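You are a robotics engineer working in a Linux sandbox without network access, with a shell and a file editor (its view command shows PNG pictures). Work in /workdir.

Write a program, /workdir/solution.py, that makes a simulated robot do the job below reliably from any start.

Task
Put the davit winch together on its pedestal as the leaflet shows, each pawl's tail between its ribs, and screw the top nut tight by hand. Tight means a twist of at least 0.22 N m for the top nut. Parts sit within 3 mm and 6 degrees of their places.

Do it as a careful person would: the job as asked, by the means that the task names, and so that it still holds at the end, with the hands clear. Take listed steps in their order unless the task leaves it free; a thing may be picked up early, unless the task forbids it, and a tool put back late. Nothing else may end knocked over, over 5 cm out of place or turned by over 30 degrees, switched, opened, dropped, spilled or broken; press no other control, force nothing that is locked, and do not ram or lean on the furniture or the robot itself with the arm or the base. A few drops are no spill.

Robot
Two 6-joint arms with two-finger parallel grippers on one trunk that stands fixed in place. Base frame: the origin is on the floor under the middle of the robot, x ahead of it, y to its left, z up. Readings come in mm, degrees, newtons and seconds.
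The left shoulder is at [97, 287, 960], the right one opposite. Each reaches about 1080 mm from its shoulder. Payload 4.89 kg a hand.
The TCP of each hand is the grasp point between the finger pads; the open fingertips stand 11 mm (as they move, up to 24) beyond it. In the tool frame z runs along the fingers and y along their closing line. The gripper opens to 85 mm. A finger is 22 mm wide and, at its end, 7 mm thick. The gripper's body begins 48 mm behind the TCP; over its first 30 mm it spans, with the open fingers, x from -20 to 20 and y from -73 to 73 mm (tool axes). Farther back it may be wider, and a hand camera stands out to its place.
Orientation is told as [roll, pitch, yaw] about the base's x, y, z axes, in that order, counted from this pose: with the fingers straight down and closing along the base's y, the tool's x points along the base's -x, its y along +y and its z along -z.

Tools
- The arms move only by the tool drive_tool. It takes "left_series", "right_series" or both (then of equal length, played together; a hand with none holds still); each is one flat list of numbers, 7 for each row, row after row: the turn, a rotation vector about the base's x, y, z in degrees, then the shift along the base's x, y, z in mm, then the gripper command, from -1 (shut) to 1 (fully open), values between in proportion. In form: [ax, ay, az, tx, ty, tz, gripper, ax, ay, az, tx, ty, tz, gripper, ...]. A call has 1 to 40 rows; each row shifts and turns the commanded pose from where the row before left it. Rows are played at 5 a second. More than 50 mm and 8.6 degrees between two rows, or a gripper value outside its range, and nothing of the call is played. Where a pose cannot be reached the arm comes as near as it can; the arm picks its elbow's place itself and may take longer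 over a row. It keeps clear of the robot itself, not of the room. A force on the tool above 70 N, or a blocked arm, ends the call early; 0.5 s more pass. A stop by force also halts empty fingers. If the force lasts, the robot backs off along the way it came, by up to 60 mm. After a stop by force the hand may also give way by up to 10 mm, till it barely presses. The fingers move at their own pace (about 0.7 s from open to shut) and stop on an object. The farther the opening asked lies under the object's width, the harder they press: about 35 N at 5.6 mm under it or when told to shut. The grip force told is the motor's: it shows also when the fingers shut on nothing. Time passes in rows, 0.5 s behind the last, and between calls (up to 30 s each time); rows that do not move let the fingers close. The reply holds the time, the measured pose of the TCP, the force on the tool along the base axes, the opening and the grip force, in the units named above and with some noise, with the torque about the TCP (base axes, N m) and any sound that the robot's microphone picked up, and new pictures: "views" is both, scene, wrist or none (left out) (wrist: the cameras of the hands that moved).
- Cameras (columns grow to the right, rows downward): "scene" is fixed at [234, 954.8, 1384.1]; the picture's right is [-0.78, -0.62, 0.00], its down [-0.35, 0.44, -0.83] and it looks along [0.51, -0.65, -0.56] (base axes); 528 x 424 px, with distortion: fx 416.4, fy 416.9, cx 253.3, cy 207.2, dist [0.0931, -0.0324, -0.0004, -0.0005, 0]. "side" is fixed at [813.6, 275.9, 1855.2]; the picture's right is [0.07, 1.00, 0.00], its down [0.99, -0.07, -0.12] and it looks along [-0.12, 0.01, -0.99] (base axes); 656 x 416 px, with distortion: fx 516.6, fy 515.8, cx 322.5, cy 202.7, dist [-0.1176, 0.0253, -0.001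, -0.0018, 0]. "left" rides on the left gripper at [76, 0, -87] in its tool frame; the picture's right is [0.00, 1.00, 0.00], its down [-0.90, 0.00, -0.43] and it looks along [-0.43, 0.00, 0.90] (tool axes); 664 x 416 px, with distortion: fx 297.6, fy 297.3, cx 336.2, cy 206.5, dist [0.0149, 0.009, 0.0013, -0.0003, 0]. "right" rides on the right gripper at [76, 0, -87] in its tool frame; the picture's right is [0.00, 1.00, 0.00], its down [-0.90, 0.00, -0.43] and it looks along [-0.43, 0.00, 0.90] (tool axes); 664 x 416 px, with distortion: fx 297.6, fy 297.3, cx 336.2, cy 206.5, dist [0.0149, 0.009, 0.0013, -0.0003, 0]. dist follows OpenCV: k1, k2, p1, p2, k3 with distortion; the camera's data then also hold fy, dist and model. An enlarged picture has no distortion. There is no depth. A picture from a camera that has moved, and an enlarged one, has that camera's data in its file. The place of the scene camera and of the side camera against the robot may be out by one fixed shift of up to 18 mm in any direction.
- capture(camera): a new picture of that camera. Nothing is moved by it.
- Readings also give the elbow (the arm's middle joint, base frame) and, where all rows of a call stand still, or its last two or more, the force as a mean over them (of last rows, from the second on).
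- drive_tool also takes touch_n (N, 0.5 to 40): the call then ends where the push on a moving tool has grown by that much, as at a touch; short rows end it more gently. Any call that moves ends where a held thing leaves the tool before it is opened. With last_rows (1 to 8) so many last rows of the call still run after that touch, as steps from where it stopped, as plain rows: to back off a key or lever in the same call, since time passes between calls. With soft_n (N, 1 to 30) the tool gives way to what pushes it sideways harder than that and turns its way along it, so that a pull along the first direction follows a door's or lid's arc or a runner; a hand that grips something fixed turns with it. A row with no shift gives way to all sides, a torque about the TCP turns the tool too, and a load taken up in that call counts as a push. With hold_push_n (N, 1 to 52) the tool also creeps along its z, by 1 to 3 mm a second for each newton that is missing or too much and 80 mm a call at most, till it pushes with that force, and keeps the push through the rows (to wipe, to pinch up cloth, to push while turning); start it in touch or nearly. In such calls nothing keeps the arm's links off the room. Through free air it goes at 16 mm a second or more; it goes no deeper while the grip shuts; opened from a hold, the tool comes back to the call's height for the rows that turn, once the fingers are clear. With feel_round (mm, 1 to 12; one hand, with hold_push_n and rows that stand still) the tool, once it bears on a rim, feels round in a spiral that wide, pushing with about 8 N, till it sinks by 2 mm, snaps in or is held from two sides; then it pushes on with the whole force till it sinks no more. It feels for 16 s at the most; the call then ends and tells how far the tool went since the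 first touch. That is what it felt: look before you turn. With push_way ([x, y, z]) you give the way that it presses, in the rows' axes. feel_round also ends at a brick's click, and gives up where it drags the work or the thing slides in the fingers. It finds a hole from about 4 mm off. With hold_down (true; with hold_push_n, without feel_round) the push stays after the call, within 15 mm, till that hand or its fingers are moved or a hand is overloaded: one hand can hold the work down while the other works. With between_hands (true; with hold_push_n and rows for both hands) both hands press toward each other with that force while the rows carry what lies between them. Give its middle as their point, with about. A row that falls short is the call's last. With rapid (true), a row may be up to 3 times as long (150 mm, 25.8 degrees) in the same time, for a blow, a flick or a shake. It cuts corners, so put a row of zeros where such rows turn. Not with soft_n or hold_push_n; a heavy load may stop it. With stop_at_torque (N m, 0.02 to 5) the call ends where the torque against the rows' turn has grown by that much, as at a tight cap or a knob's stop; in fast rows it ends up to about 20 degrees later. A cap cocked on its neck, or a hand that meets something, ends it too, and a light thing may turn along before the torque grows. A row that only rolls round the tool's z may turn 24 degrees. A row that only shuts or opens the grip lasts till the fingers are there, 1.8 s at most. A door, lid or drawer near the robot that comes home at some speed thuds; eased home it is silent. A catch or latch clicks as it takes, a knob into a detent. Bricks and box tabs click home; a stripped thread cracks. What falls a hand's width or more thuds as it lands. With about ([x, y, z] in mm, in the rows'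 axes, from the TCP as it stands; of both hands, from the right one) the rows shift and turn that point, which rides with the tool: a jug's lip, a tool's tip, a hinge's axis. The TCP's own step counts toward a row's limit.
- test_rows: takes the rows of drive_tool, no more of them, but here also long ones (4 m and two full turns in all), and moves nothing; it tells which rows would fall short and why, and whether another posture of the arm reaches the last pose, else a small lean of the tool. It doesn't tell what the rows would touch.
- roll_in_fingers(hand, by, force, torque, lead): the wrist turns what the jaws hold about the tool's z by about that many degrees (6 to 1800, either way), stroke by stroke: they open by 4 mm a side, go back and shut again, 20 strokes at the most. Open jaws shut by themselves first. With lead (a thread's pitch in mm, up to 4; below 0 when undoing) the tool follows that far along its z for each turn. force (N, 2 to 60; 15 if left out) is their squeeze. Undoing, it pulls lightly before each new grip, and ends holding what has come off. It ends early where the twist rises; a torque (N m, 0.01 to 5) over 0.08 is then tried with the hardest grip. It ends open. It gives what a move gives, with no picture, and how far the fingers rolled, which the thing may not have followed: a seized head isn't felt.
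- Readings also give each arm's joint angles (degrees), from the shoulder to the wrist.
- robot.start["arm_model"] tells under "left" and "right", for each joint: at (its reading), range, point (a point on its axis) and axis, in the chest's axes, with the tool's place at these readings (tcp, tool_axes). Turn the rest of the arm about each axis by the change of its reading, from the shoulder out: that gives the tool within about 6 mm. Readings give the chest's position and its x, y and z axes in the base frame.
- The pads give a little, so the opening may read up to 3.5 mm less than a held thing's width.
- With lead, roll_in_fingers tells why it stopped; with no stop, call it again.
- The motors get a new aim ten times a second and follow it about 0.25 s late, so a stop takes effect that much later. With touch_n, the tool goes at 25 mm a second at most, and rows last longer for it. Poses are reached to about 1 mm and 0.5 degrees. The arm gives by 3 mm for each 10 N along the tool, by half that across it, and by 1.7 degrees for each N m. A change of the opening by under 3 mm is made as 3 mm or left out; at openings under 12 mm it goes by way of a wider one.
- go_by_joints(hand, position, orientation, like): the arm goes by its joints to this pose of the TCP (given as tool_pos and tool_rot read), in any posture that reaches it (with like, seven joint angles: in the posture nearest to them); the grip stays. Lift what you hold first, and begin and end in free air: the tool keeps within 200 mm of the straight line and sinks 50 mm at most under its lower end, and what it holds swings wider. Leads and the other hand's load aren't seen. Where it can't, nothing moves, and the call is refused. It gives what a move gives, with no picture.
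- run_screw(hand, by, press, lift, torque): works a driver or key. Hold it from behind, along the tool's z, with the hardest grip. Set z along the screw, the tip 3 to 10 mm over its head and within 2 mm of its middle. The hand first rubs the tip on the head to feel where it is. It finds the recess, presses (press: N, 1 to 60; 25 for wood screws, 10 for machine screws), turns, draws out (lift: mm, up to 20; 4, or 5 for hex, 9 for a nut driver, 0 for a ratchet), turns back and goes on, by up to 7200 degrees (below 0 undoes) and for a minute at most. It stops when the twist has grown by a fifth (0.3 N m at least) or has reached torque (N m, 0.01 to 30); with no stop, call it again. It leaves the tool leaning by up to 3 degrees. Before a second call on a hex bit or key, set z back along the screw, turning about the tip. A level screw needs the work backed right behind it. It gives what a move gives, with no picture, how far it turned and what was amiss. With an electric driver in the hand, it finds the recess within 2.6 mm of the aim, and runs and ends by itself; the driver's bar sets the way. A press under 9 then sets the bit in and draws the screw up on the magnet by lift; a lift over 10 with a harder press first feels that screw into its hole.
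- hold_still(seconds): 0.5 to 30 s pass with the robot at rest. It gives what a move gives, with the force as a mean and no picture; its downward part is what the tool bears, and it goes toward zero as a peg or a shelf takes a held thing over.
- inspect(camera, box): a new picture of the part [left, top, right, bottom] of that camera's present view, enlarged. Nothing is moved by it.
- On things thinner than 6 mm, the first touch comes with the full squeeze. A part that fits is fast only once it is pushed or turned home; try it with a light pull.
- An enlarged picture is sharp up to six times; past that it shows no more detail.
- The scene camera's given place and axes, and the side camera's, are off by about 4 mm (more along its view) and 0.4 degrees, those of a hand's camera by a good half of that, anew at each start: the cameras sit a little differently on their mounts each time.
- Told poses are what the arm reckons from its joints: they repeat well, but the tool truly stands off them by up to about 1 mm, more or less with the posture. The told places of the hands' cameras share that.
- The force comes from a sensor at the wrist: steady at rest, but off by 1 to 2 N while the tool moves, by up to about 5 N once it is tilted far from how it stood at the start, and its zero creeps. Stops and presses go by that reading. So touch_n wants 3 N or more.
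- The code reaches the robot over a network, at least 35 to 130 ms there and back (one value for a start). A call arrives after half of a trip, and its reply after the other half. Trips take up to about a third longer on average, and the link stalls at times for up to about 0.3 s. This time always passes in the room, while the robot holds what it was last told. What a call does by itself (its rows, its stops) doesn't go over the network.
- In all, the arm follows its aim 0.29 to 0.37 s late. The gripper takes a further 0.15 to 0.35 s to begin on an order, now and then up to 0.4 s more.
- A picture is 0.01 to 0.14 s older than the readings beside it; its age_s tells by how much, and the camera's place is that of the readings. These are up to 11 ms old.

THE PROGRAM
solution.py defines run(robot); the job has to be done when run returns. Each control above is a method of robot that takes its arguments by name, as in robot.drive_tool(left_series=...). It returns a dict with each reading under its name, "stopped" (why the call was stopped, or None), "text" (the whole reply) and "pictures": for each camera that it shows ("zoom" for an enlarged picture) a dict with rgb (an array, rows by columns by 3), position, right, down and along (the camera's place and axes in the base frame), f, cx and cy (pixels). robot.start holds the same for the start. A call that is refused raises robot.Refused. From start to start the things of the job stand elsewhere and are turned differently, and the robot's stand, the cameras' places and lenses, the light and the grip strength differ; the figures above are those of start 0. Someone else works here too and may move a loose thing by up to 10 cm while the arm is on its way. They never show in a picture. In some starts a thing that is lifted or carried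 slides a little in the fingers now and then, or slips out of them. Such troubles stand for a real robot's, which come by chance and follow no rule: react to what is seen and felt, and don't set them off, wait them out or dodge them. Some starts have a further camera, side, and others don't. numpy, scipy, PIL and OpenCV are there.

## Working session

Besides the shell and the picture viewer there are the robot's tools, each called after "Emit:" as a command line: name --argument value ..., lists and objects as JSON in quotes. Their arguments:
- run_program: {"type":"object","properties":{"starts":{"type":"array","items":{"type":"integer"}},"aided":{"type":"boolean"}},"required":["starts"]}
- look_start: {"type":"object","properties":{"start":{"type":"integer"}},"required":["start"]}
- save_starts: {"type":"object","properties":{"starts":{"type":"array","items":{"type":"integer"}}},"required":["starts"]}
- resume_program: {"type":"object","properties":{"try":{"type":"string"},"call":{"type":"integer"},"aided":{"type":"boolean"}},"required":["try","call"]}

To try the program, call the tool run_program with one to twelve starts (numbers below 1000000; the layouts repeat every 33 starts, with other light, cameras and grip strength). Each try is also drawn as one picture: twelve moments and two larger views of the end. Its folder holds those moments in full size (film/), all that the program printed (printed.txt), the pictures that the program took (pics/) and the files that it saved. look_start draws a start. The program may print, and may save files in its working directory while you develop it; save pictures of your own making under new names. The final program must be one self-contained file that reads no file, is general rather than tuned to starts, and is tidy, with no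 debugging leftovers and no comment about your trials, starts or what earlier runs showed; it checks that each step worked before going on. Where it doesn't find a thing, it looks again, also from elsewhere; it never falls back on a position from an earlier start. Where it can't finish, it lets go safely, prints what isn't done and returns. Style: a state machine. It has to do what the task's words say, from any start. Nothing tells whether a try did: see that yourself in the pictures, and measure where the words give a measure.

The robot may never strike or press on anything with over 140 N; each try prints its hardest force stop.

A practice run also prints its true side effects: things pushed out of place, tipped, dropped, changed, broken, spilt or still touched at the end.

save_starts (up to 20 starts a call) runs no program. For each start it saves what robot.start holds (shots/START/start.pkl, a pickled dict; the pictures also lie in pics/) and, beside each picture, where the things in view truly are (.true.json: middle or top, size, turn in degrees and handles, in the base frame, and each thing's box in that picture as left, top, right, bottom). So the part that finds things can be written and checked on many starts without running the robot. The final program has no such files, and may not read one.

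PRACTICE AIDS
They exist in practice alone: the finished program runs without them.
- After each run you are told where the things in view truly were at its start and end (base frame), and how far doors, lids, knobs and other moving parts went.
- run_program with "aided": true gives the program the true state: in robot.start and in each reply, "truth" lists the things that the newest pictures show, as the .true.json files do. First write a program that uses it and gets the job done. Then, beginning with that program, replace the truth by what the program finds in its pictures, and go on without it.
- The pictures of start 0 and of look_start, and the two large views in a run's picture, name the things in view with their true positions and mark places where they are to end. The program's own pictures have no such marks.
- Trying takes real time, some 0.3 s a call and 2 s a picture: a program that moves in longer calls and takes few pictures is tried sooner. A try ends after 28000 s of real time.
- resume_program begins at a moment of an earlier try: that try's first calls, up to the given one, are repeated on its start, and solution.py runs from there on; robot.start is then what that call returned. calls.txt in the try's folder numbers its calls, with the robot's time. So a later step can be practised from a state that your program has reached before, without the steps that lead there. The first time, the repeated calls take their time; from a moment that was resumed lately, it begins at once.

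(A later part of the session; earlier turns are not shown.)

Emit:
run_program --starts '[103,112,113,114,115,117]'

```text
start 103: the program ran to its end; ended at 1001 s after 437 calls; force stops 0; side effects: none; picture: runs/037_start103/film.png
truly, at the start (base frame, mm): winch pedestal middle [809.0, -7.0, 794.0], turned -92.0 degrees; gear bush middle [708.0, -150.0, 742.0], turned -88.0 degrees; winch gear middle [768.0, -148.0, 740.0], turned -88.0 degrees; winch pawl middle [711.0, -262.0, 740.0], turned -88.0 degrees; roller bearing middle [843.0, -151.0, 744.0], turned -88.0 degrees; thrust washer middle [921.0, -149.0, 743.0], turned -88.0 degrees; gear bush middle [709.0, -200.0, 742.0], turned -88.0 degrees; winch gear middle [770.0, -213.0, 740.0], turned -88.0 degrees; winch pawl middle [713.0, -332.0, 740.0], turned -88.0 degrees; roller bearing middle [767.0, -427.0, 735.0], turned 75.0 degrees; thrust washer middle [923.0, -229.0, 743.0], turned -88.0 degrees; bearing spacer middle [776.0, -280.0, 742.0], turned -88.0 degrees; winch drum middle [945.0, 350.0, 779.0], turned 131.0 degrees; lower jaw middle [905.0, 180.0, 745.0], turned -90.0 degrees; stripper ring middle [684.0, 192.0, 738.0], turned -71.0 degrees; upper jaw middle [745.0, 333.0, 744.0], turned -90.0 degrees
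truly, at the end (base frame, mm): winch pedestal middle [809.0, -8.0, 794.0], turned -92.0 degrees; gear bush middle [811.0, 26.0, 755.0], turned 147.0 degrees; winch gear middle [811.0, 26.0, 754.0], turned -84.0 degrees; winch pawl middle [771.0, -7.0, 753.0], turned 89.0 degrees; roller bearing middle [809.0, -7.0, 781.0], turned -82.0 degrees; thrust washer middle [809.0, -7.0, 843.0], turned -82.0 degrees; gear bush middle [808.0, -42.0, 755.0], turned -136.0 degrees; winch gear middle [808.0, -42.0, 754.0], turned 66.0 degrees; winch pawl middle [847.0, -8.0, 753.0], turned -93.0 degrees; roller bearing middle [809.0, -8.0, 817.0], turned 95.0 degrees; thrust washer middle [810.0, -8.0, 769.0], turned -86.0 degrees; bearing spacer middle [809.0, -8.0, 799.0], turned -131.0 degrees; winch drum middle [809.0, -8.0, 795.0], turned 96.0 degrees; lower jaw middle [809.0, -8.0, 825.0], turned -108.0 degrees; stripper ring middle [809.0, -8.0, 831.0], turned -92.0 degrees; upper jaw middle [809.0, -8.0, 837.0], turned -101.0 degrees
INSPECT: the bush isn't where it was
INSPECT: the drum isn't where it was
INSPECT: the drum isn't where it was
ALIGN: the lower jaw has swung in the fingers
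The top nut bears a twist of 0.52 N m.
The winch is together and its top nut is tight.
real time 1656 cpu 83

start 112: the program ran to its end; ended at 384 s after 146 calls; force stops 0; side effects: none; picture: runs/037_start112/film.png
truly, at the start (base frame, mm): winch pedestal middle [788.0, 11.0, 794.0], turned -93.0 degrees; gear bush middle [710.0, -145.0, 742.0], turned -90.0 degrees; winch gear middle [751.0, -109.0, 738.0], turned 62.0 degrees; winch pawl middle [710.0, -257.0, 740.0], turned -90.0 degrees; roller bearing middle [845.0, -150.0, 744.0], turned -90.0 degrees; thrust washer middle [923.0, -150.0, 743.0], turned -90.0 degrees; gear bush middle [710.0, -195.0, 742.0], turned -90.0 degrees; winch gear middle [770.0, -210.0, 740.0], turned -90.0 degrees; winch pawl middle [710.0, -327.0, 740.0], turned -90.0 degrees; roller bearing middle [845.0, -225.0, 744.0], turned -90.0 degrees; thrust washer middle [923.0, -230.0, 743.0], turned -90.0 degrees; bearing spacer middle [775.0, -277.0, 742.0], turned -90.0 degrees; winch drum middle [945.0, 344.0, 780.0], turned -180.0 degrees; lower jaw middle [933.0, 215.0, 742.0], turned 96.0 degrees; stripper ring middle [710.0, 194.0, 740.0], turned -59.0 degrees; upper jaw middle [785.0, 355.0, 741.0], turned -116.0 degrees
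truly, at the end (base frame, mm): winch pedestal middle [788.0, 11.0, 794.0], turned -93.0 degrees; gear bush middle [790.0, 45.0, 755.0], turned 136.0 degrees; winch gear middle [789.0, 45.0, 754.0], turned -123.0 degrees; winch pawl middle [710.0, -257.0, 740.0], turned -90.0 degrees; roller bearing middle [845.0, -150.0, 744.0], turned -90.0 degrees; thrust washer middle [923.0, -150.0, 743.0], turned -90.0 degrees; gear bush middle [787.0, -24.0, 755.0], turned 59.0 degrees; winch gear middle [780.0, -122.0, 740.0], turned -174.0 degrees; winch pawl middle [710.0, -327.0, 740.0], turned -90.0 degrees; roller bearing middle [845.0, -225.0, 744.0], turned -90.0 degrees; thrust washer middle [923.0, -230.0, 743.0], turned -90.0 degrees; bearing spacer middle [775.0, -277.0, 742.0], turned -90.0 degrees; winch drum middle [945.0, 344.0, 780.0], turned -180.0 degrees; lower jaw middle [933.0, 215.0, 742.0], turned 96.0 degrees; stripper ring middle [710.0, 194.0, 740.0], turned -59.0 degrees; upper jaw middle [785.0, 355.0, 741.0], turned -116.0 degrees
ALIGN: the right arm was stopped: stopped in row 19 (right hand): the held thing left the tool; the commanded pose is now the measured one
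APPROACH: there is no way to grip the gear
APPROACH: there is no way to grip the gear
APPROACH: two pictures of the gear disagree
APPROACH: there is no way to grip the gear
INSPECT: the gear isn't where it was
APPROACH: there is no way to grip the gear
APPROACH: there is no way to grip the gear
Not done: seat the gear, seat the pawl, seat the pawl, seat the washer, seat the bearing, seat the spacer, seat the bearing, seat the drum, seat the lower jaw, seat the stripper ring, seat the upper jaw, seat the washer, seat the feeder arm, seat the shaft, seat the top nut, tighten the top nut with the feeder arm straight
real time 478 cpu 66

start 113: the program ran to its end; ended at 1016 s after 451 calls; force stops 0; side effects: none; picture: runs/037_start113/film.png
truly, at the start (base frame, mm): winch pedestal middle [754.0, 150.0, 794.0], turned -90.0 degrees; gear bush middle [660.0, 5.0, 742.0], turned -90.0 degrees; winch gear middle [621.0, 17.0, 737.0], turned 93.0 degrees; winch pawl middle [660.0, -107.0, 740.0], turned -90.0 degrees; roller bearing middle [795.0, 0.0, 744.0], turned -90.0 degrees; thrust washer middle [873.0, 0.0, 743.0], turned -90.0 degrees; gear bush middle [638.0, -44.0, 742.0], turned -10.0 degrees; winch gear middle [720.0, -60.0, 740.0], turned -90.0 degrees; winch pawl middle [660.0, -177.0, 740.0], turned -90.0 degrees; roller bearing middle [795.0, -75.0, 744.0], turned -90.0 degrees; thrust washer middle [873.0, -80.0, 743.0], turned -90.0 degrees; bearing spacer middle [725.0, -127.0, 742.0], turned -90.0 degrees; winch drum middle [842.0, 467.0, 780.0], turned -90.0 degrees; lower jaw middle [855.0, 330.0, 745.0], turned -90.0 degrees; stripper ring middle [680.0, 375.0, 743.0], turned -90.0 degrees; upper jaw middle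 [695.0, 483.0, 744.0], turned -90.0 degrees
truly, at the end (base frame, mm): winch pedestal middle [754.0, 150.0, 794.0], turned -90.0 degrees; gear bush middle [755.0, 184.0, 755.0], turned 164.0 degrees; winch gear middle [754.0, 184.0, 753.0], turned 150.0 degrees; winch pawl middle [793.0, 151.0, 753.0], turned -90.0 degrees; roller bearing middle [755.0, 150.0, 817.0], turned -76.0 degrees; thrust washer middle [755.0, 150.0, 843.0], turned -77.0 degrees; gear bush middle [755.0, 116.0, 755.0], turned -10.0 degrees; winch gear middle [754.0, 116.0, 754.0], turned -67.0 degrees; winch pawl middle [716.0, 149.0, 753.0], turned 91.0 degrees; roller bearing middle [754.0, 150.0, 781.0], turned 173.0 degrees; thrust washer middle [754.0, 149.0, 769.0], turned -106.0 degrees; bearing spacer middle [755.0, 150.0, 799.0], turned -61.0 degrees; winch drum middle [755.0, 150.0, 795.0], turned -108.0 degrees; lower jaw middle [755.0, 150.0, 825.0], turned -106.0 degrees; stripper ring middle [755.0, 150.0, 831.0], turned -114.0 degrees; upper jaw middle [756.0, 150.0, 837.0], turned -120.0 degrees
GRASP: the left arm was stopped: stopped in row 4 (left hand): the held thing left the tool; the commanded pose is now the measured one
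GRASP: the bearing isn't in the fingers
INSPECT: the bearing isn't where it was
The top nut bears a twist of 0.45 N m.
The winch is together and its top nut is tight.
real time 1615 cpu 83

start 114: the program ran to its end; ended at 965 s after 428 calls; force stops 0; side effects: none; picture: runs/037_start114/film.png
truly, at the start (base frame, mm): winch pedestal middle [763.0, 65.0, 794.0], turned -96.0 degrees; gear bush middle [639.0, -102.0, 742.0], turned -57.0 degrees; winch gear middle [720.0, -95.0, 740.0], turned -90.0 degrees; winch pawl middle [660.0, -207.0, 740.0], turned -90.0 degrees; roller bearing middle [795.0, -100.0, 744.0], turned -90.0 degrees; thrust washer middle [873.0, -100.0, 743.0], turned -90.0 degrees; gear bush middle [641.0, -151.0, 742.0], turned -39.0 degrees; winch gear middle [631.0, -57.0, 737.0], turned 3.0 degrees; winch pawl middle [642.0, -288.0, 740.0], turned -33.0 degrees; roller bearing middle [795.0, -175.0, 744.0], turned -90.0 degrees; thrust washer middle [873.0, -180.0, 743.0], turned -90.0 degrees; bearing spacer middle [725.0, -227.0, 742.0], turned -90.0 degrees; winch drum middle [872.0, 420.0, 779.0], turned -161.0 degrees; lower jaw middle [855.0, 230.0, 745.0], turned -90.0 degrees; stripper ring middle [651.0, 236.0, 740.0], turned 69.0 degrees; upper jaw middle [684.0, 390.0, 744.0], turned -156.0 degrees
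truly, at the end (base frame, mm): winch pedestal middle [763.0, 65.0, 794.0], turned -96.0 degrees; gear bush middle [767.0, 99.0, 755.0], turned 123.0 degrees; winch gear middle [760.0, 32.0, 754.0], turned -148.0 degrees; winch pawl middle [726.0, 68.0, 753.0], turned 85.0 degrees; roller bearing middle [763.0, 65.0, 781.0], turned -84.0 degrees; thrust washer middle [764.0, 66.0, 844.0], turned -74.0 degrees; gear bush middle [760.0, 31.0, 755.0], turned -13.0 degrees; winch gear middle [767.0, 99.0, 754.0], turned 152.0 degrees; winch pawl middle [802.0, 63.0, 753.0], turned -95.0 degrees; roller bearing middle [764.0, 65.0, 817.0], turned -72.0 degrees; thrust washer middle [763.0, 65.0, 769.0], turned -80.0 degrees; bearing spacer middle [763.0, 65.0, 799.0], turned -67.0 degrees; winch drum middle [764.0, 65.0, 795.0], turned 161.0 degrees; lower jaw middle [763.0, 65.0, 825.0], turned -109.0 degrees; stripper ring middle [764.0, 65.0, 831.0], turned 57.0 degrees; upper jaw middle [764.0, 65.0, 837.0], turned 177.0 degrees
ALIGN: the drum has swung in the fingers
ALIGN: the upper jaw has swung in the fingers
The top nut bears a twist of 0.44 N m.
The winch is together and its top nut is tight.
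real time 1612 cpu 72

start 115: the program ran to its end; ended at 1256 s after 552 calls; force stops 0; side effects: none; picture: runs/037_start115/film.png
truly, at the start (base frame, mm): winch pedestal middle [779.0, 55.0, 794.0], turned -91.0 degrees; gear bush middle [660.0, -95.0, 742.0], turned -90.0 degrees; winch gear middle [710.0, -60.0, 738.0], turned 78.0 degrees; winch pawl middle [660.0, -207.0, 740.0], turned -90.0 degrees; roller bearing middle [795.0, -100.0, 744.0], turned -90.0 degrees; thrust washer middle [873.0, -100.0, 743.0], turned -90.0 degrees; gear bush middle [660.0, -145.0, 742.0], turned -90.0 degrees; winch gear middle [720.0, -160.0, 740.0], turned -90.0 degrees; winch pawl middle [660.0, -277.0, 740.0], turned -90.0 degrees; roller bearing middle [795.0, -175.0, 744.0], turned -90.0 degrees; thrust washer middle [873.0, -180.0, 743.0], turned -90.0 degrees; bearing spacer middle [725.0, -227.0, 742.0], turned -90.0 degrees; winch drum middle [896.0, 408.0, 778.0], turned 20.0 degrees; lower jaw middle [894.0, 239.0, 744.0], turned 92.0 degrees; stripper ring middle [639.0, 239.0, 739.0], turned 119.0 degrees; upper jaw middle [695.0, 383.0, 744.0], turned -90.0 degrees
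truly, at the end (base frame, mm): winch pedestal middle [779.0, 55.0, 794.0], turned -91.0 degrees; gear bush middle [778.0, 21.0, 755.0], turned -73.0 degrees; winch gear middle [780.0, 89.0, 753.0], turned -100.0 degrees; winch pawl middle [818.0, 55.0, 753.0], turned -92.0 degrees; roller bearing middle [780.0, 55.0, 817.0], turned -76.0 degrees; thrust washer middle [780.0, 55.0, 769.0], turned -126.0 degrees; gear bush middle [780.0, 89.0, 755.0], turned 110.0 degrees; winch gear middle [779.0, 21.0, 754.0], turned -129.0 degrees; winch pawl middle [741.0, 55.0, 753.0], turned 89.0 degrees; roller bearing middle [780.0, 55.0, 781.0], turned -81.0 degrees; thrust washer middle [873.0, -180.0, 743.0], turned -90.0 degrees; bearing spacer middle [780.0, 55.0, 799.0], turned -49.0 degrees; winch drum middle [780.0, 55.0, 795.0], turned -12.0 degrees; lower jaw middle [894.0, 239.0, 744.0], turned 92.0 degrees; stripper ring middle [639.0, 239.0, 739.0], turned 119.0 degrees; upper jaw middle [695.0, 383.0, 744.0], turned -90.0 degrees
GRASP: the right arm was stopped: stopped in row 4 (right hand): the held thing left the tool; the commanded pose is now the measured one
GRASP: the right arm was stopped: stopped in row 4 (right hand): the held thing left the tool; the commanded pose is now the measured one
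INSPECT: the drum isn't where it was
INSPECT: the drum isn't where it was
INSPECT: the drum isn't where it was
INSPECT: the drum isn't where it was
APPROACH: two pictures of the drum disagree
APPROACH: there is no way to grip the lower jaw
APPROACH: there is no way to grip the lower jaw
GRASP: the lower jaw isn't in the fingers
GRASP: there is no way to grip the lower jaw
VERIFY: the lower jaw isn't on its seat
VERIFY: the lower jaw isn't on its seat
APPROACH: there is no way to grip the lower jaw
VERIFY: the lower jaw isn't on its seat
Not done: seat the lower jaw, seat the stripper ring, seat the upper jaw, seat the washer, seat the feeder arm, seat the shaft, seat the top nut, tighten the top nut with the feeder arm straight
real time 1485 cpu 108

start 117: the program ran to its end; ended at 1055 s after 467 calls; force stops 0; side effects: none; picture: runs/037_start117/film.png
truly, at the start (base frame, mm): winch pedestal middle [834.0, 111.0, 794.0], turned -83.0 degrees; gear bush middle [710.0, -45.0, 742.0], turned -90.0 degrees; winch gear middle [674.0, -25.0, 738.0], turned 2.0 degrees; winch pawl middle [690.0, -150.0, 740.0], turned 145.0 degrees; roller bearing middle [845.0, -50.0, 744.0], turned -90.0 degrees; thrust washer middle [923.0, -50.0, 743.0], turned -90.0 degrees; gear bush middle [710.0, -95.0, 742.0], turned -90.0 degrees; winch gear middle [770.0, -110.0, 740.0], turned -90.0 degrees; winch pawl middle [710.0, -227.0, 740.0], turned -90.0 degrees; roller bearing middle [845.0, -125.0, 744.0], turned -90.0 degrees; thrust washer middle [923.0, -130.0, 743.0], turned -90.0 degrees; bearing spacer middle [775.0, -177.0, 742.0], turned -90.0 degrees; winch drum middle [948.0, 464.0, 778.0], turned 135.0 degrees; lower jaw middle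 [905.0, 280.0, 745.0], turned -90.0 degrees; stripper ring middle [687.0, 317.0, 739.0], turned 56.0 degrees; upper jaw middle [750.0, 456.0, 744.0], turned -138.0 degrees
truly, at the end (base frame, mm): winch pedestal middle [834.0, 111.0, 794.0], turned -83.0 degrees; gear bush middle [838.0, 77.0, 755.0], turned 62.0 degrees; winch gear middle [831.0, 144.0, 753.0], turned 88.0 degrees; winch pawl middle [796.0, 106.0, 753.0], turned 97.0 degrees; roller bearing middle [834.0, 111.0, 781.0], turned -99.0 degrees; thrust washer middle [834.0, 111.0, 844.0], turned -72.0 degrees; gear bush middle [830.0, 144.0, 755.0], turned 119.0 degrees; winch gear middle [838.0, 77.0, 754.0], turned -106.0 degrees; winch pawl middle [872.0, 116.0, 753.0], turned -84.0 degrees; roller bearing middle [834.0, 111.0, 817.0], turned -76.0 degrees; thrust washer middle [834.0, 111.0, 769.0], turned -105.0 degrees; bearing spacer middle [834.0, 111.0, 799.0], turned -29.0 degrees; winch drum middle [835.0, 111.0, 795.0], turned 115.0 degrees; lower jaw middle [834.0, 111.0, 825.0], turned -101.0 degrees; stripper ring middle [835.0, 111.0, 831.0], turned 106.0 degrees; upper jaw middle [835.0, 111.0, 837.0], turned 146.0 degrees
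INSPECT: the drum isn't where it was
The top nut bears a twist of 0.85 N m.
The top nut bears a twist of 0.39 N m.
The winch is together and its top nut is tight.
real time 1837 cpu 79
```

```bash
cd /workdir
sed -n '/ALIGN gear/,$p' runs/037_start112/trace.txt | tail -90 | cut -c1-260
```

```text
[86] t225 ALIGN gear
      held 0.82 [ 0.58  0.35 -0.89  0.08 -0.53  0.05] [0.08 0.14 0.31 0.35 0.38 0.21]
      pedestal 0.77 [-0.18  0.4   1.11  0.06  0.02 -0.01] [-0.06  0.44  0.56] noise 1.93
      seat [-0.16  0.36  1.14  0.   -0.   -0.01]
[89] t233 INSERT gear
      short [-0.12  0.03 18.94] [ 0.08  0.13  1.14 -0.1   0.06  0.03] (0.20 -1.30 1.80) stopped in row 14 (l
[92] t239 RELEASE gear
[94] t242 VERIFY gear
      pedestal 0.78 [ 0.06  0.23  0.64 -0.08  0.13  0.01] [ 0.21  0.08 -0.08] noise 1.99
      sits 0.92 [-0.55  0.78  0.98 -0.99 -0.13  0.03]
[96] t246 CHOOSE gear
[96] t246 INSPECT gear
      ((0.92 [ 0.63 -0.19  0.93] 0.18) (0.92 [ 0.63 -0.19  0.93] 0.18) (0.92 [ 0.63 -0.19  0.93] 0.18))
[99] t257 APPROACH gear
      right lean 20.00 cost 1.46 drop 0.00 
      ((0.92 0.93 2.48) (0.92 0.93 2.48) (0.92 0.93 2.48) (0.54 0.19 5.22) (0.54 0.19 5.39) (0.54 0.19 5.42))
      at [ -50.08 -214.81    9.84] tilt 0.25
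[102] t263 GRASP gear
      right lean 20.00 cost 1.32 drop 0.00 
      miss [ 0.08  0.09  1.23 -0.25  0.12 -0.09] (-0.30 0.50 -0.20) None
      width 30.80 28.00 (-0.60 0.60 0.30)
      width 30.80 (0.00 -0.50 -0.90)
[105] t271 ALIGN gear
!! ALIGN: the right arm was stopped: stopped in row 19 (right hand): the held thing left the tool; the commanded pose is now the measured one
[106] t275 RECOVER gear
[107] t277 SEARCH gear
      ((0.56 gear [ -8. -29.  25.] 90) (0.54 gear [-31. -37.  25.] 96) (0.39 gear [-5. 51. 25.] 90) (0.31 gear [12. 28. 25.] 90))
[109] t280 CHOOSE gear
[109] t280 INSPECT gear
      ((0.46 [ 8.7   8.08 -9.15] 83.14))
[111] t283 APPROACH gear
!! APPROACH: there is no way to grip the gear
[111] t283 RECOVER gear
[111] t283 SEARCH gear
      ((0.55 gear [-22. -35.  25.] 90) (0.49 gear [12.  2. 23.] 84) (0.48 gear [ -54. -128.   24.] 90) (0.46 gear [-38. -36.  25.] 90))
      ((0.31 gear [10. -4. 24.] 90) (0.29 gear [ -34. -139.   24.] 90) (0.27 gear [-68. -17.  23.] 90) (0.17 gear [-31. -12.  25.] 90))
      ((0.52 gear [-31. -36.  28.] 90) (0.50 gear [-23. -35.  23.] 84) (0.33 gear [ -46. -128.   24.] 78) (0.32 gear [ -45. -129.   23.] 78))
      ((0.50 gear [-23. -35.  23.] 84) (0.49 gear [12.  2. 23.] 84) (0.46 gear [-38. -36.  25.] 90) (0.39 gear [ -54. -128.   24.] 90))
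[117] t300 CHOOSE gear
[117] t300 INSPECT gear
      ((0.54 [-11.78  -0.44 -14.8 ] 93.14))
[119] t305 APPROACH gear
!! APPROACH: there is no way to grip the gear
[119] t305 RECOVER gear
[119] t305 SEARCH gear
      ((0.61 gear [-33. -36.  24.] 84) (0.40 gear [ -40. -127.    9.] 0) (0.38 gear [ -40. -127.    9.] 0) (0.18 gear [35. 13. 28.] 102))
[121] t311 CHOOSE gear
[121] t311 INSPECT gear
      ((0.45 [ -2.87 -11.75   2.86] 98.02))
[123] t314 APPROACH gear
      right lean 40.00 cost 2.21 drop 0.00 
      ((0.45 0.11 3.31))
!! APPROACH: two pictures of the gear disagree
[126] t323 RECOVER gear
[126] t323 CHOOSE gear
[126] t323 INSPECT gear
      ((0.49 [-15.03   1.84 -10.11] 90.59) (0.47 [ 7.96 -1.42  2.64] 106.66))
[128] t328 APPROACH gear
!! APPROACH: there is no way to grip the gear
[128] t328 RECOVER gear
[128] t328 SEARCH gear
      ((0.57 gear [-30. -36.  23.] 84) (0.45 gear [ -40. -127.    9.] 0) (0.45 gear [ -40. -126.    9.] 0) (0.43 gear [-74.   7.  25.] 90))
[130] t335 CHOOSE gear
[130] t335 INSPECT gear
      ()
!! INSPECT: the gear isn't where it was
[132] t339 RECOVER gear
[132] t339 SEARCH gear
      ((0.54 gear [-31. -36.  25.] 90) (0.46 gear [-51. -31.  25.] 84) (0.41 gear [ -39. -127.    9.] 0) (0.40 gear [ -40. -127.    9.] 0))
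      ((0.50 gear [ -40. -127.    9.] 0) (0.47 gear [ -40. -127.    9.] 0))
      ((0.58 gear [-12.  43.  23.] 84) (0.52 gear [-75.  11.  24.] 90) (0.39 gear [-1. 17. 25.] 90) (0.38 gear [-0. 16. 25.] 90))
[138] t353 CHOOSE gear
[138] t353 INSPECT gear
      ((0.59 [-3.35  4.16 -2.7 ] 110.36) (0.58 [-8.25  2.35 -0.97] 111.28) (0.54 [ -0.53   8.15 -18.91] 58.87))
[141] t364 APPROACH gear
!! APPROACH: there is no way to grip the gear
[141] t364 RECOVER gear
[141] t364 SEARCH gear
      ((0.64 gear [ 7. 19. 25.] 90) (0.44 gear [-12. -22.  25.] 90) (0.44 gear [-12. -23.  25.] 90) (0.14 gear [-66.   0.  24.] 90))
[143] t372 CHOOSE gear
[143] t372 INSPECT gear
      ((0.62 [-6.72 13.85 -5.44] 105.08) (0.62 [3.74 1.94 4.31] 94.41) (0.55 [ 3.26 -3.37  2.92] 98.71))
[145] t375 APPROACH gear
!! APPROACH: there is no way to grip the gear
[145] t375 RECOVER gear
[145] t375 SEARCH gear
!! Not done: seat the gear, seat the pawl, seat the pawl, seat the washer, seat the bearing, seat the spacer, seat the bearing, seat the drum, seat the lower jaw, seat the stripper ring, seat the upper jaw, seat the washer, seat the feeder arm, seat the shaft,
!! real time 478 cpu 66
```

```bash
cd /workdir; sed -n '/CHOOSE drum/,$p' runs/037_start115/trace.txt | grep -v "^      ((.*'" | cut -c1-200 | head -150
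```

```text
[255] t581 CHOOSE drum
[255] t581 INSPECT drum
      ()
!! INSPECT: the drum isn't where it was
[258] t594 RECOVER drum
[259] t596 SEARCH drum
      ((0.82 drum [128. 354.  81.] 10) (0.79 drum [127. 352.  81.] 5) (0.78 drum [127. 351.  81.] 5) (0.76 drum [128. 355.  81.] 10))
[261] t598 CHOOSE drum
[261] t598 INSPECT drum
      ()
!! INSPECT: the drum isn't where it was
[263] t601 RECOVER drum
[263] t601 SEARCH drum
      ((0.14 drum [ 35. 346.  67.] 92) (0.13 drum [ 86. 273.  62.] 80))
      ((0.48 drum [125. 350.  83.] 5) (0.44 drum [126. 351.  83.] 10) (0.43 drum [125. 352.  84.] 10) (0.30 drum [192. 178.  64.] 88))
      ((0.78 drum [129. 355.  77.] 10) (0.78 drum [127. 359.  85.] 5) (0.37 drum [246. 192.  68.] 88) (0.21 drum [ 97. 415.  70.] 90))
[269] t613 CHOOSE drum
[269] t613 INSPECT drum
      ()
!! INSPECT: the drum isn't where it was
[271] t618 RECOVER drum
[271] t618 SEARCH drum
      ((0.29 drum [196. 192.  69.] 100) (0.15 drum [ 34. 346.  67.] 95) (0.12 drum [ 84. 275.  62.] 82))
      ((0.38 drum [128. 350.  83.] 10) (0.28 drum [ 73. 346.  67.] 92) (0.16 drum [191. 228.  64.] 92) (0.14 drum [ 13. 310.  63.] 92))
      ((0.77 drum [130. 355.  77.] 10) (0.77 drum [126. 359.  85.] 5) (0.22 drum [ 90. 419.  71.] 92))
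[277] t629 CHOOSE drum
[277] t629 INSPECT drum
      ()
!! INSPECT: the drum isn't where it was
[279] t634 RECOVER drum
[279] t634 SEARCH drum
      ((0.18 drum [286. 252.  65.] 90) (0.14 drum [ 37. 348.  66.] 92) (0.06 drum [155. 219.  66.] 90))
      ((0.33 drum [126. 351.  83.] 10) (0.27 drum [ 73. 346.  67.] 92) (0.16 drum [188. 228.  63.] 92) (0.15 drum [ 14. 313.  63.] 92))
      ((0.79 drum [129. 356.  77.] 10) (0.78 drum [126. 360.  85.] 5) (0.27 drum [173. 206.  66.] 92) (0.22 drum [ 88. 419.  71.] 92))
[285] t645 CHOOSE drum
[285] t645 INSPECT drum
      ((0.53 [ 1.64  0.08 -4.95] 13.23))
[287] t650 APPROACH drum
      left lean 20.00 cost 0.41 drop 0.00 
      ((0.53 0.40 3.21))
!! APPROACH: two pictures of the drum disagree
[290] t657 RECOVER drum
[290] t657 CHOOSE drum
[290] t657 INSPECT drum
      ((0.85 [-1.1  -1.45  7.32] 7.69))
[292] t659 APPROACH drum
      left lean 20.00 cost 0.38 drop 0.00 
      ((0.85 0.80 1.38))
      at [128.39 354.94  78.45] tilt 7.59
[294] t664 GRASP drum
      left lean 20.00 cost 0.31 drop 0.00 
      miss [-0.49 -0.23 -0.23 -0.11 -0.26 -0.04] (-0.10 0.50 -0.90) None
      width 49.90 35.60 (0.40 1.10 -0.70)
      width 49.90 (0.10 1.10 -5.40)
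[297] t672 ALIGN drum
      held 0.84 [ 1.   -0.14 -1.13  0.79 -0.02 -2.59] [0.15 0.05 0.45 0.07 0.08 2.27]
      pedestal 0.79 [ 0.08 -0.02  0.3   0.03  0.   -0.09] [-0.13 -0.02  0.03] noise 2.54
      seat [ 0.08 -0.09  0.3   0.    0.   -0.09]
[300] t677 INSERT drum
      short [-0.12  0.14 59.19] [ 0.58 -0.06  0.69 -0.04  0.11  0.03] (-1.40 0.20 -2.00) stopped in row 23 (l
[304] t688 RELEASE drum
[306] t692 VERIFY drum
      pedestal 0.77 [-0.05 -0.27 -0.2  -0.01 -0.02 -0.12] [-0.24 -0.27 -0.47] noise 2.74
      sits 0.86 [-0.08 -0.08 -0.08 -0.1   0.51 -0.79]
[308] t694 CHOOSE lower jaw
[308] t694 INSPECT lower jaw
      ((1.05 [ 0.35 -0.94 -1.17] 19.13) (0.49 [-8.23  1.82 -2.07] 14.88) (0.47 [-6.14  0.03 -1.5 ] 0.42))
[310] t697 APPROACH lower jaw
!! APPROACH: there is no way to grip the lower jaw
[310] t697 RECOVER lower jaw
[311] t700 SEARCH lower jaw
      ((0.74 lower jaw [124. 185.   9.] 0) (0.10 lower jaw [ 68. 148.   9.] 0) (0.07 lower jaw [165. 252.   9.] 0))
[313] t703 CHOOSE lower jaw
[313] t703 INSPECT lower jaw
      ((0.94 [ 0.45 -1.17  4.48] 18.95) (0.83 [ 0.36 -1.21  4.66] 18.73) (0.52 [-3.2  -1.49  1.91] 2.97))
[315] t706 APPROACH lower jaw
!! APPROACH: there is no way to grip the lower jaw
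[315] t706 RECOVER lower jaw
[315] t706 SEARCH lower jaw
      ((0.10 lower jaw [ 68. 149.   9.] 0) (0.07 lower jaw [169. 269.   9.] 0))
      ((0.06 lower jaw [163. 265.   9.] 0))
      ((0.19 lower jaw [-13.  34.  11.] 12) (0.10 lower jaw [54. 68.  8.] 12) (0.10 lower jaw [167. 262.  10.] 0))
      ((0.19 lower jaw [-13.  34.  11.] 12) (0.10 lower jaw [54. 68.  8.] 12) (0.09 lower jaw [ 68. 149.   9.] 0) (0.07 lower jaw [169. 269.   9.] 0))
      ((0.12 lower jaw [ 76. 138.   9.] 0))
      ((0.13 lower jaw [ 113. -145.    9.] 0) (0.10 lower jaw [ 67. 147.   9.] 0))
      ((0.08 lower jaw [168. 259.   9.] 0) (0.07 lower jaw [105. 356.   9.] 0) (0.07 lower jaw [ -4. 355.   9.] 0))
      ((0.11 lower jaw [-51.  56.   9.] 0) (0.08 lower jaw [-107.  252.    9.] 0))
      ((0.13 lower jaw [-105. -145.    9.] 0) (0.11 lower jaw [ 13. -37.   9.] 0) (0.06 lower jaw [ -29. -152.    9.] 0))
      ((0.12 lower jaw [-100.  239.    9.] 0) (0.06 lower jaw [ 10. 355.   9.] 0) (0.05 lower jaw [ 70. 352.   9.] 0))
      ((0.09 lower jaw [ 116. -153.    9.] 0))
      ((0.25 lower jaw [ 14. 358.   9.] 0) (0.12 lower jaw [-15. 629.  10.] 12))
      ((0.16 lower jaw [-53. -56.   9.] 0) (0.06 lower jaw [ -29. -147.    9.] 0))
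      ((0.12 lower jaw [-62. 629.   9.] 0) (0.08 lower jaw [-114.  629.    9.] 0))
      ((0.25 lower jaw [  86. -340.   10.] 0) (0.07 lower jaw [ 177. -262.    9.] 0))
      ((0.25 lower jaw [  95. -327.    9.] 12) (0.08 lower jaw [-116. -355.    9.] 0))
      ((0.09 lower jaw [  35. -366.   10.] 12) (0.07 lower jaw [ 304. -631.    9.] 12) (0.07 lower jaw [ 244. -631.    8.] 12) (0.06 lower jaw [ 149. -632.    8.] 0))
      ((0.10 lower jaw [ -72. -414.   10.] 0) (0.08 lower jaw [  21. -630.    9.] 12) (0.07 lower jaw [-152. -568.    9.] 0) (0.06 lower jaw [-101. -629.    9.] 0))
      ((0.22 lower jaw [  86. -340.   10.] 0) (0.16 lower jaw [-53. -56.   9.] 0) (0.15 lower jaw [ 14. 358.   9.] 0) (0.12 lower jaw [-62. 629.   9.] 0))
[354] t790 CHOOSE lower jaw
[354] t790 INSPECT lower jaw
      ((1.26 [-4.26  2.02  0.74] 13.16) (1.11 [ 2.83 -0.55 -1.52] 10.90) (1.07 [-9.15  5.8  -0.18] 26.24))
[356] t794 APPROACH lower jaw
      right lean 20.00 cost 0.86 drop 0.00 
      ((1.26 0.60 13.62) (1.11 0.61 8.07) (1.07 0.47 5.32) (1.00 0.45 7.80) (0.87 0.52 3.14) (0.68 0.52 7.54))
      at [  85.61 -339.91   10.37] tilt 2.18
[359] t800 GRASP lower jaw
      right lean 0.00 cost 0.84 drop 0.00 
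      miss [-0.2   0.1  -0.06  0.08  0.2  -0.25] (-0.10 1.10 0.40) None
      width 76.30 1.40 (0.20 -0.10 3.20)
!! GRASP: the lower jaw isn't in the fingers
[362] t809 RECOVER lower jaw
[363] t811 CHOOSE lower jaw
[363] t811 INSPECT lower jaw
      ((1.19 [ 4.29 -1.29  2.25] 4.52) (1.13 [ 9.56  0.7  -3.62] 25.15) (1.13 [ 5.52 -0.69 -2.63] 11.93))
[365] t815 APPROACH lower jaw
      right lean 0.00 cost 0.87 drop 0.00 
      ((1.19 0.45 10.49) (1.13 0.54 4.64) (1.13 0.45 6.37) (1.02 0.30 2.08) (1.01 0.35 3.19) (0.90 0.47 12.10))
      at [  96.8  -341.15    1.88] tilt 24.55
[367] t820 GRASP lower jaw
!! GRASP: there is no way to grip the lower jaw
[367] t820 RECOVER lower jaw
[367] t820 SEARCH lower jaw
      ((0.06 lower jaw [  35. -268.    9.] 0))
      ((0.15 lower jaw [ -44. -231.    8.] 0))
      ((0.10 lower jaw [ -95. -363.    8.] 12) (0.08 lower jaw [ 113. -156.    7.] 12))
      ((0.10 lower jaw [ -95. -363.    8.] 12) (0.08 lower jaw [ 113. -156.    7.] 12) (0.08 lower jaw [ -44. -231.    8.] 0) (0.06 lower jaw [  35. -268.    9.] 0))
      ((0.17 lower jaw [-119. -361.    9.] 12) (0.10 lower jaw [  63. -338.    9.] 0))
      ((0.08 lower jaw [ 104. -145.    8.] 0) (0.08 lower jaw [-118. -248.    8.] 12))
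      ((0.07 lower jaw [-117. -356.    9.] 0))
      ((0.12 lower jaw [ 302. -631.   10.] 12) (0.09 lower jaw [ 269. -631.   10.] 12) (0.07 lower jaw [  -1. -631.    9.] 12) (0.06 lower jaw [ 148. -630.    9.] 0))
      ((0.10 lower jaw [-52. -62.   8.] 12) (0.10 lower jaw [-117.  -20.    8.] 0) (0.06 lower jaw [ -29. -144.    9.] 0))
      ((0.11 lower jaw [  70. -630.   10.] 12) (0.08 lower jaw [  19. -628.   10.] 12) (0.07 lower jaw [-149. -567.    9.] 0) (0.07 lower jaw [ -86. -631.    9.] 0))
      ((0.13 lower jaw [ 107. -146.    9.] 0) (0.09 lower jaw [ 69. 143.   9.] 0) (0.06 lower jaw [ 25. -27.   9.] 0))
      ((0.16 lower jaw [-121.  181.    9.] 0) (0.15 lower jaw [ -2. -22.   9.] 12) (0.14 lower jaw [-104. -146.    9.] 0) (0.05 lower jaw [ -29. -156.    9.] 0))
      ((0.11 lower jaw [ 68. 147.   9.] 0))
      ((0.11 lower jaw [-51.  53.   9.] 0) (0.09 lower jaw [-107.  252.    9.] 0))
      ((0.11 lower jaw [166. 257.   9.] 0) (0.07 lower jaw [ 15. 353.   9.] 0) (0.06 lower jaw [106. 356.   9.] 0))
      ((0.12 lower jaw [-100.  240.    9.] 0))
      ((0.07 lower jaw [ 51. 626.   9.] 0))
      ((0.09 lower jaw [-44. 626.   9.] 0) (0.07 lower jaw [-108.  624.    9.] 0) (0.06 lower jaw [-149.  565.    9.] 0))
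      ((0.15 lower jaw [ -2. -22.   9.] 12) (0.15 lower jaw [-119. -361.    9.] 12) (0.12 lower jaw [ 302. -631.   10.] 12) (0.12 lower jaw [-104. -146.    9.] 0))
[402] t884 VERIFY lower jaw
      pedestal 0.75 [ 0.21 -0.52  0.37 -0.02 -0.01 -0.07] [ 0.21 -0.21  0.19] noise 2.09
      sits 0.40 [-1.44  0.04 -7.37  1.27  0.54 -5.23]
      pedestal 0.79 [ 0.16  0.04  0.47  0.02 -0.03  0.  ] [0.11 0.38 0.31] noise 2.15
      sits 0.29 [ 0.47  0.21  0.91  1.04  5.37 -4.04]
      pedestal 0.64 [-0.09 -0.33  0.27  0.04  0.03 -0.11] [-0.17 -0.04  0.12] noise 2.12
      sits 0.35 [ 0.93  0.17 -1.18 -1.67 -2.05  0.24]
!! VERIFY: the lower jaw isn't on its seat
[409] t903 RECOVER lower jaw
```

```bash
cd /workdir; python3 tools/rp.py 037_start112 107 14 3 2>&1 | cut -c1-150 | tail -5; cp v/rp.png v/a.png; python3 tools/rp.py 037_start115 308 7 2 plain 2>&1 | cut -c1-150 | tail -5; cp v/rp.png v/b.png
```

```text
      ((0.45 [ -2.87 -11.75   2.86] 98.02))
123 APPROACH
      right lean 40.00 cost 2.21 drop 0.00 
      ((0.45 0.11 3.31))
APPROACH: two pictures of the gear disagree
311 SEARCH
      ((0.74 lower jaw [124. 185.   9.] 0) (0.10 lower jaw [ 68. 148.   9.] 0) (0.07 lower jaw [165. 252.   9.] 0))
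313 CHOOSE
313 INSPECT
      ((0.94 [ 0.45 -1.17  4.48] 18.95) (0.83 [ 0.36 -1.21  4.66] 18.73) (0.52 [-3.2  -1.49  1.91] 2.97))
```

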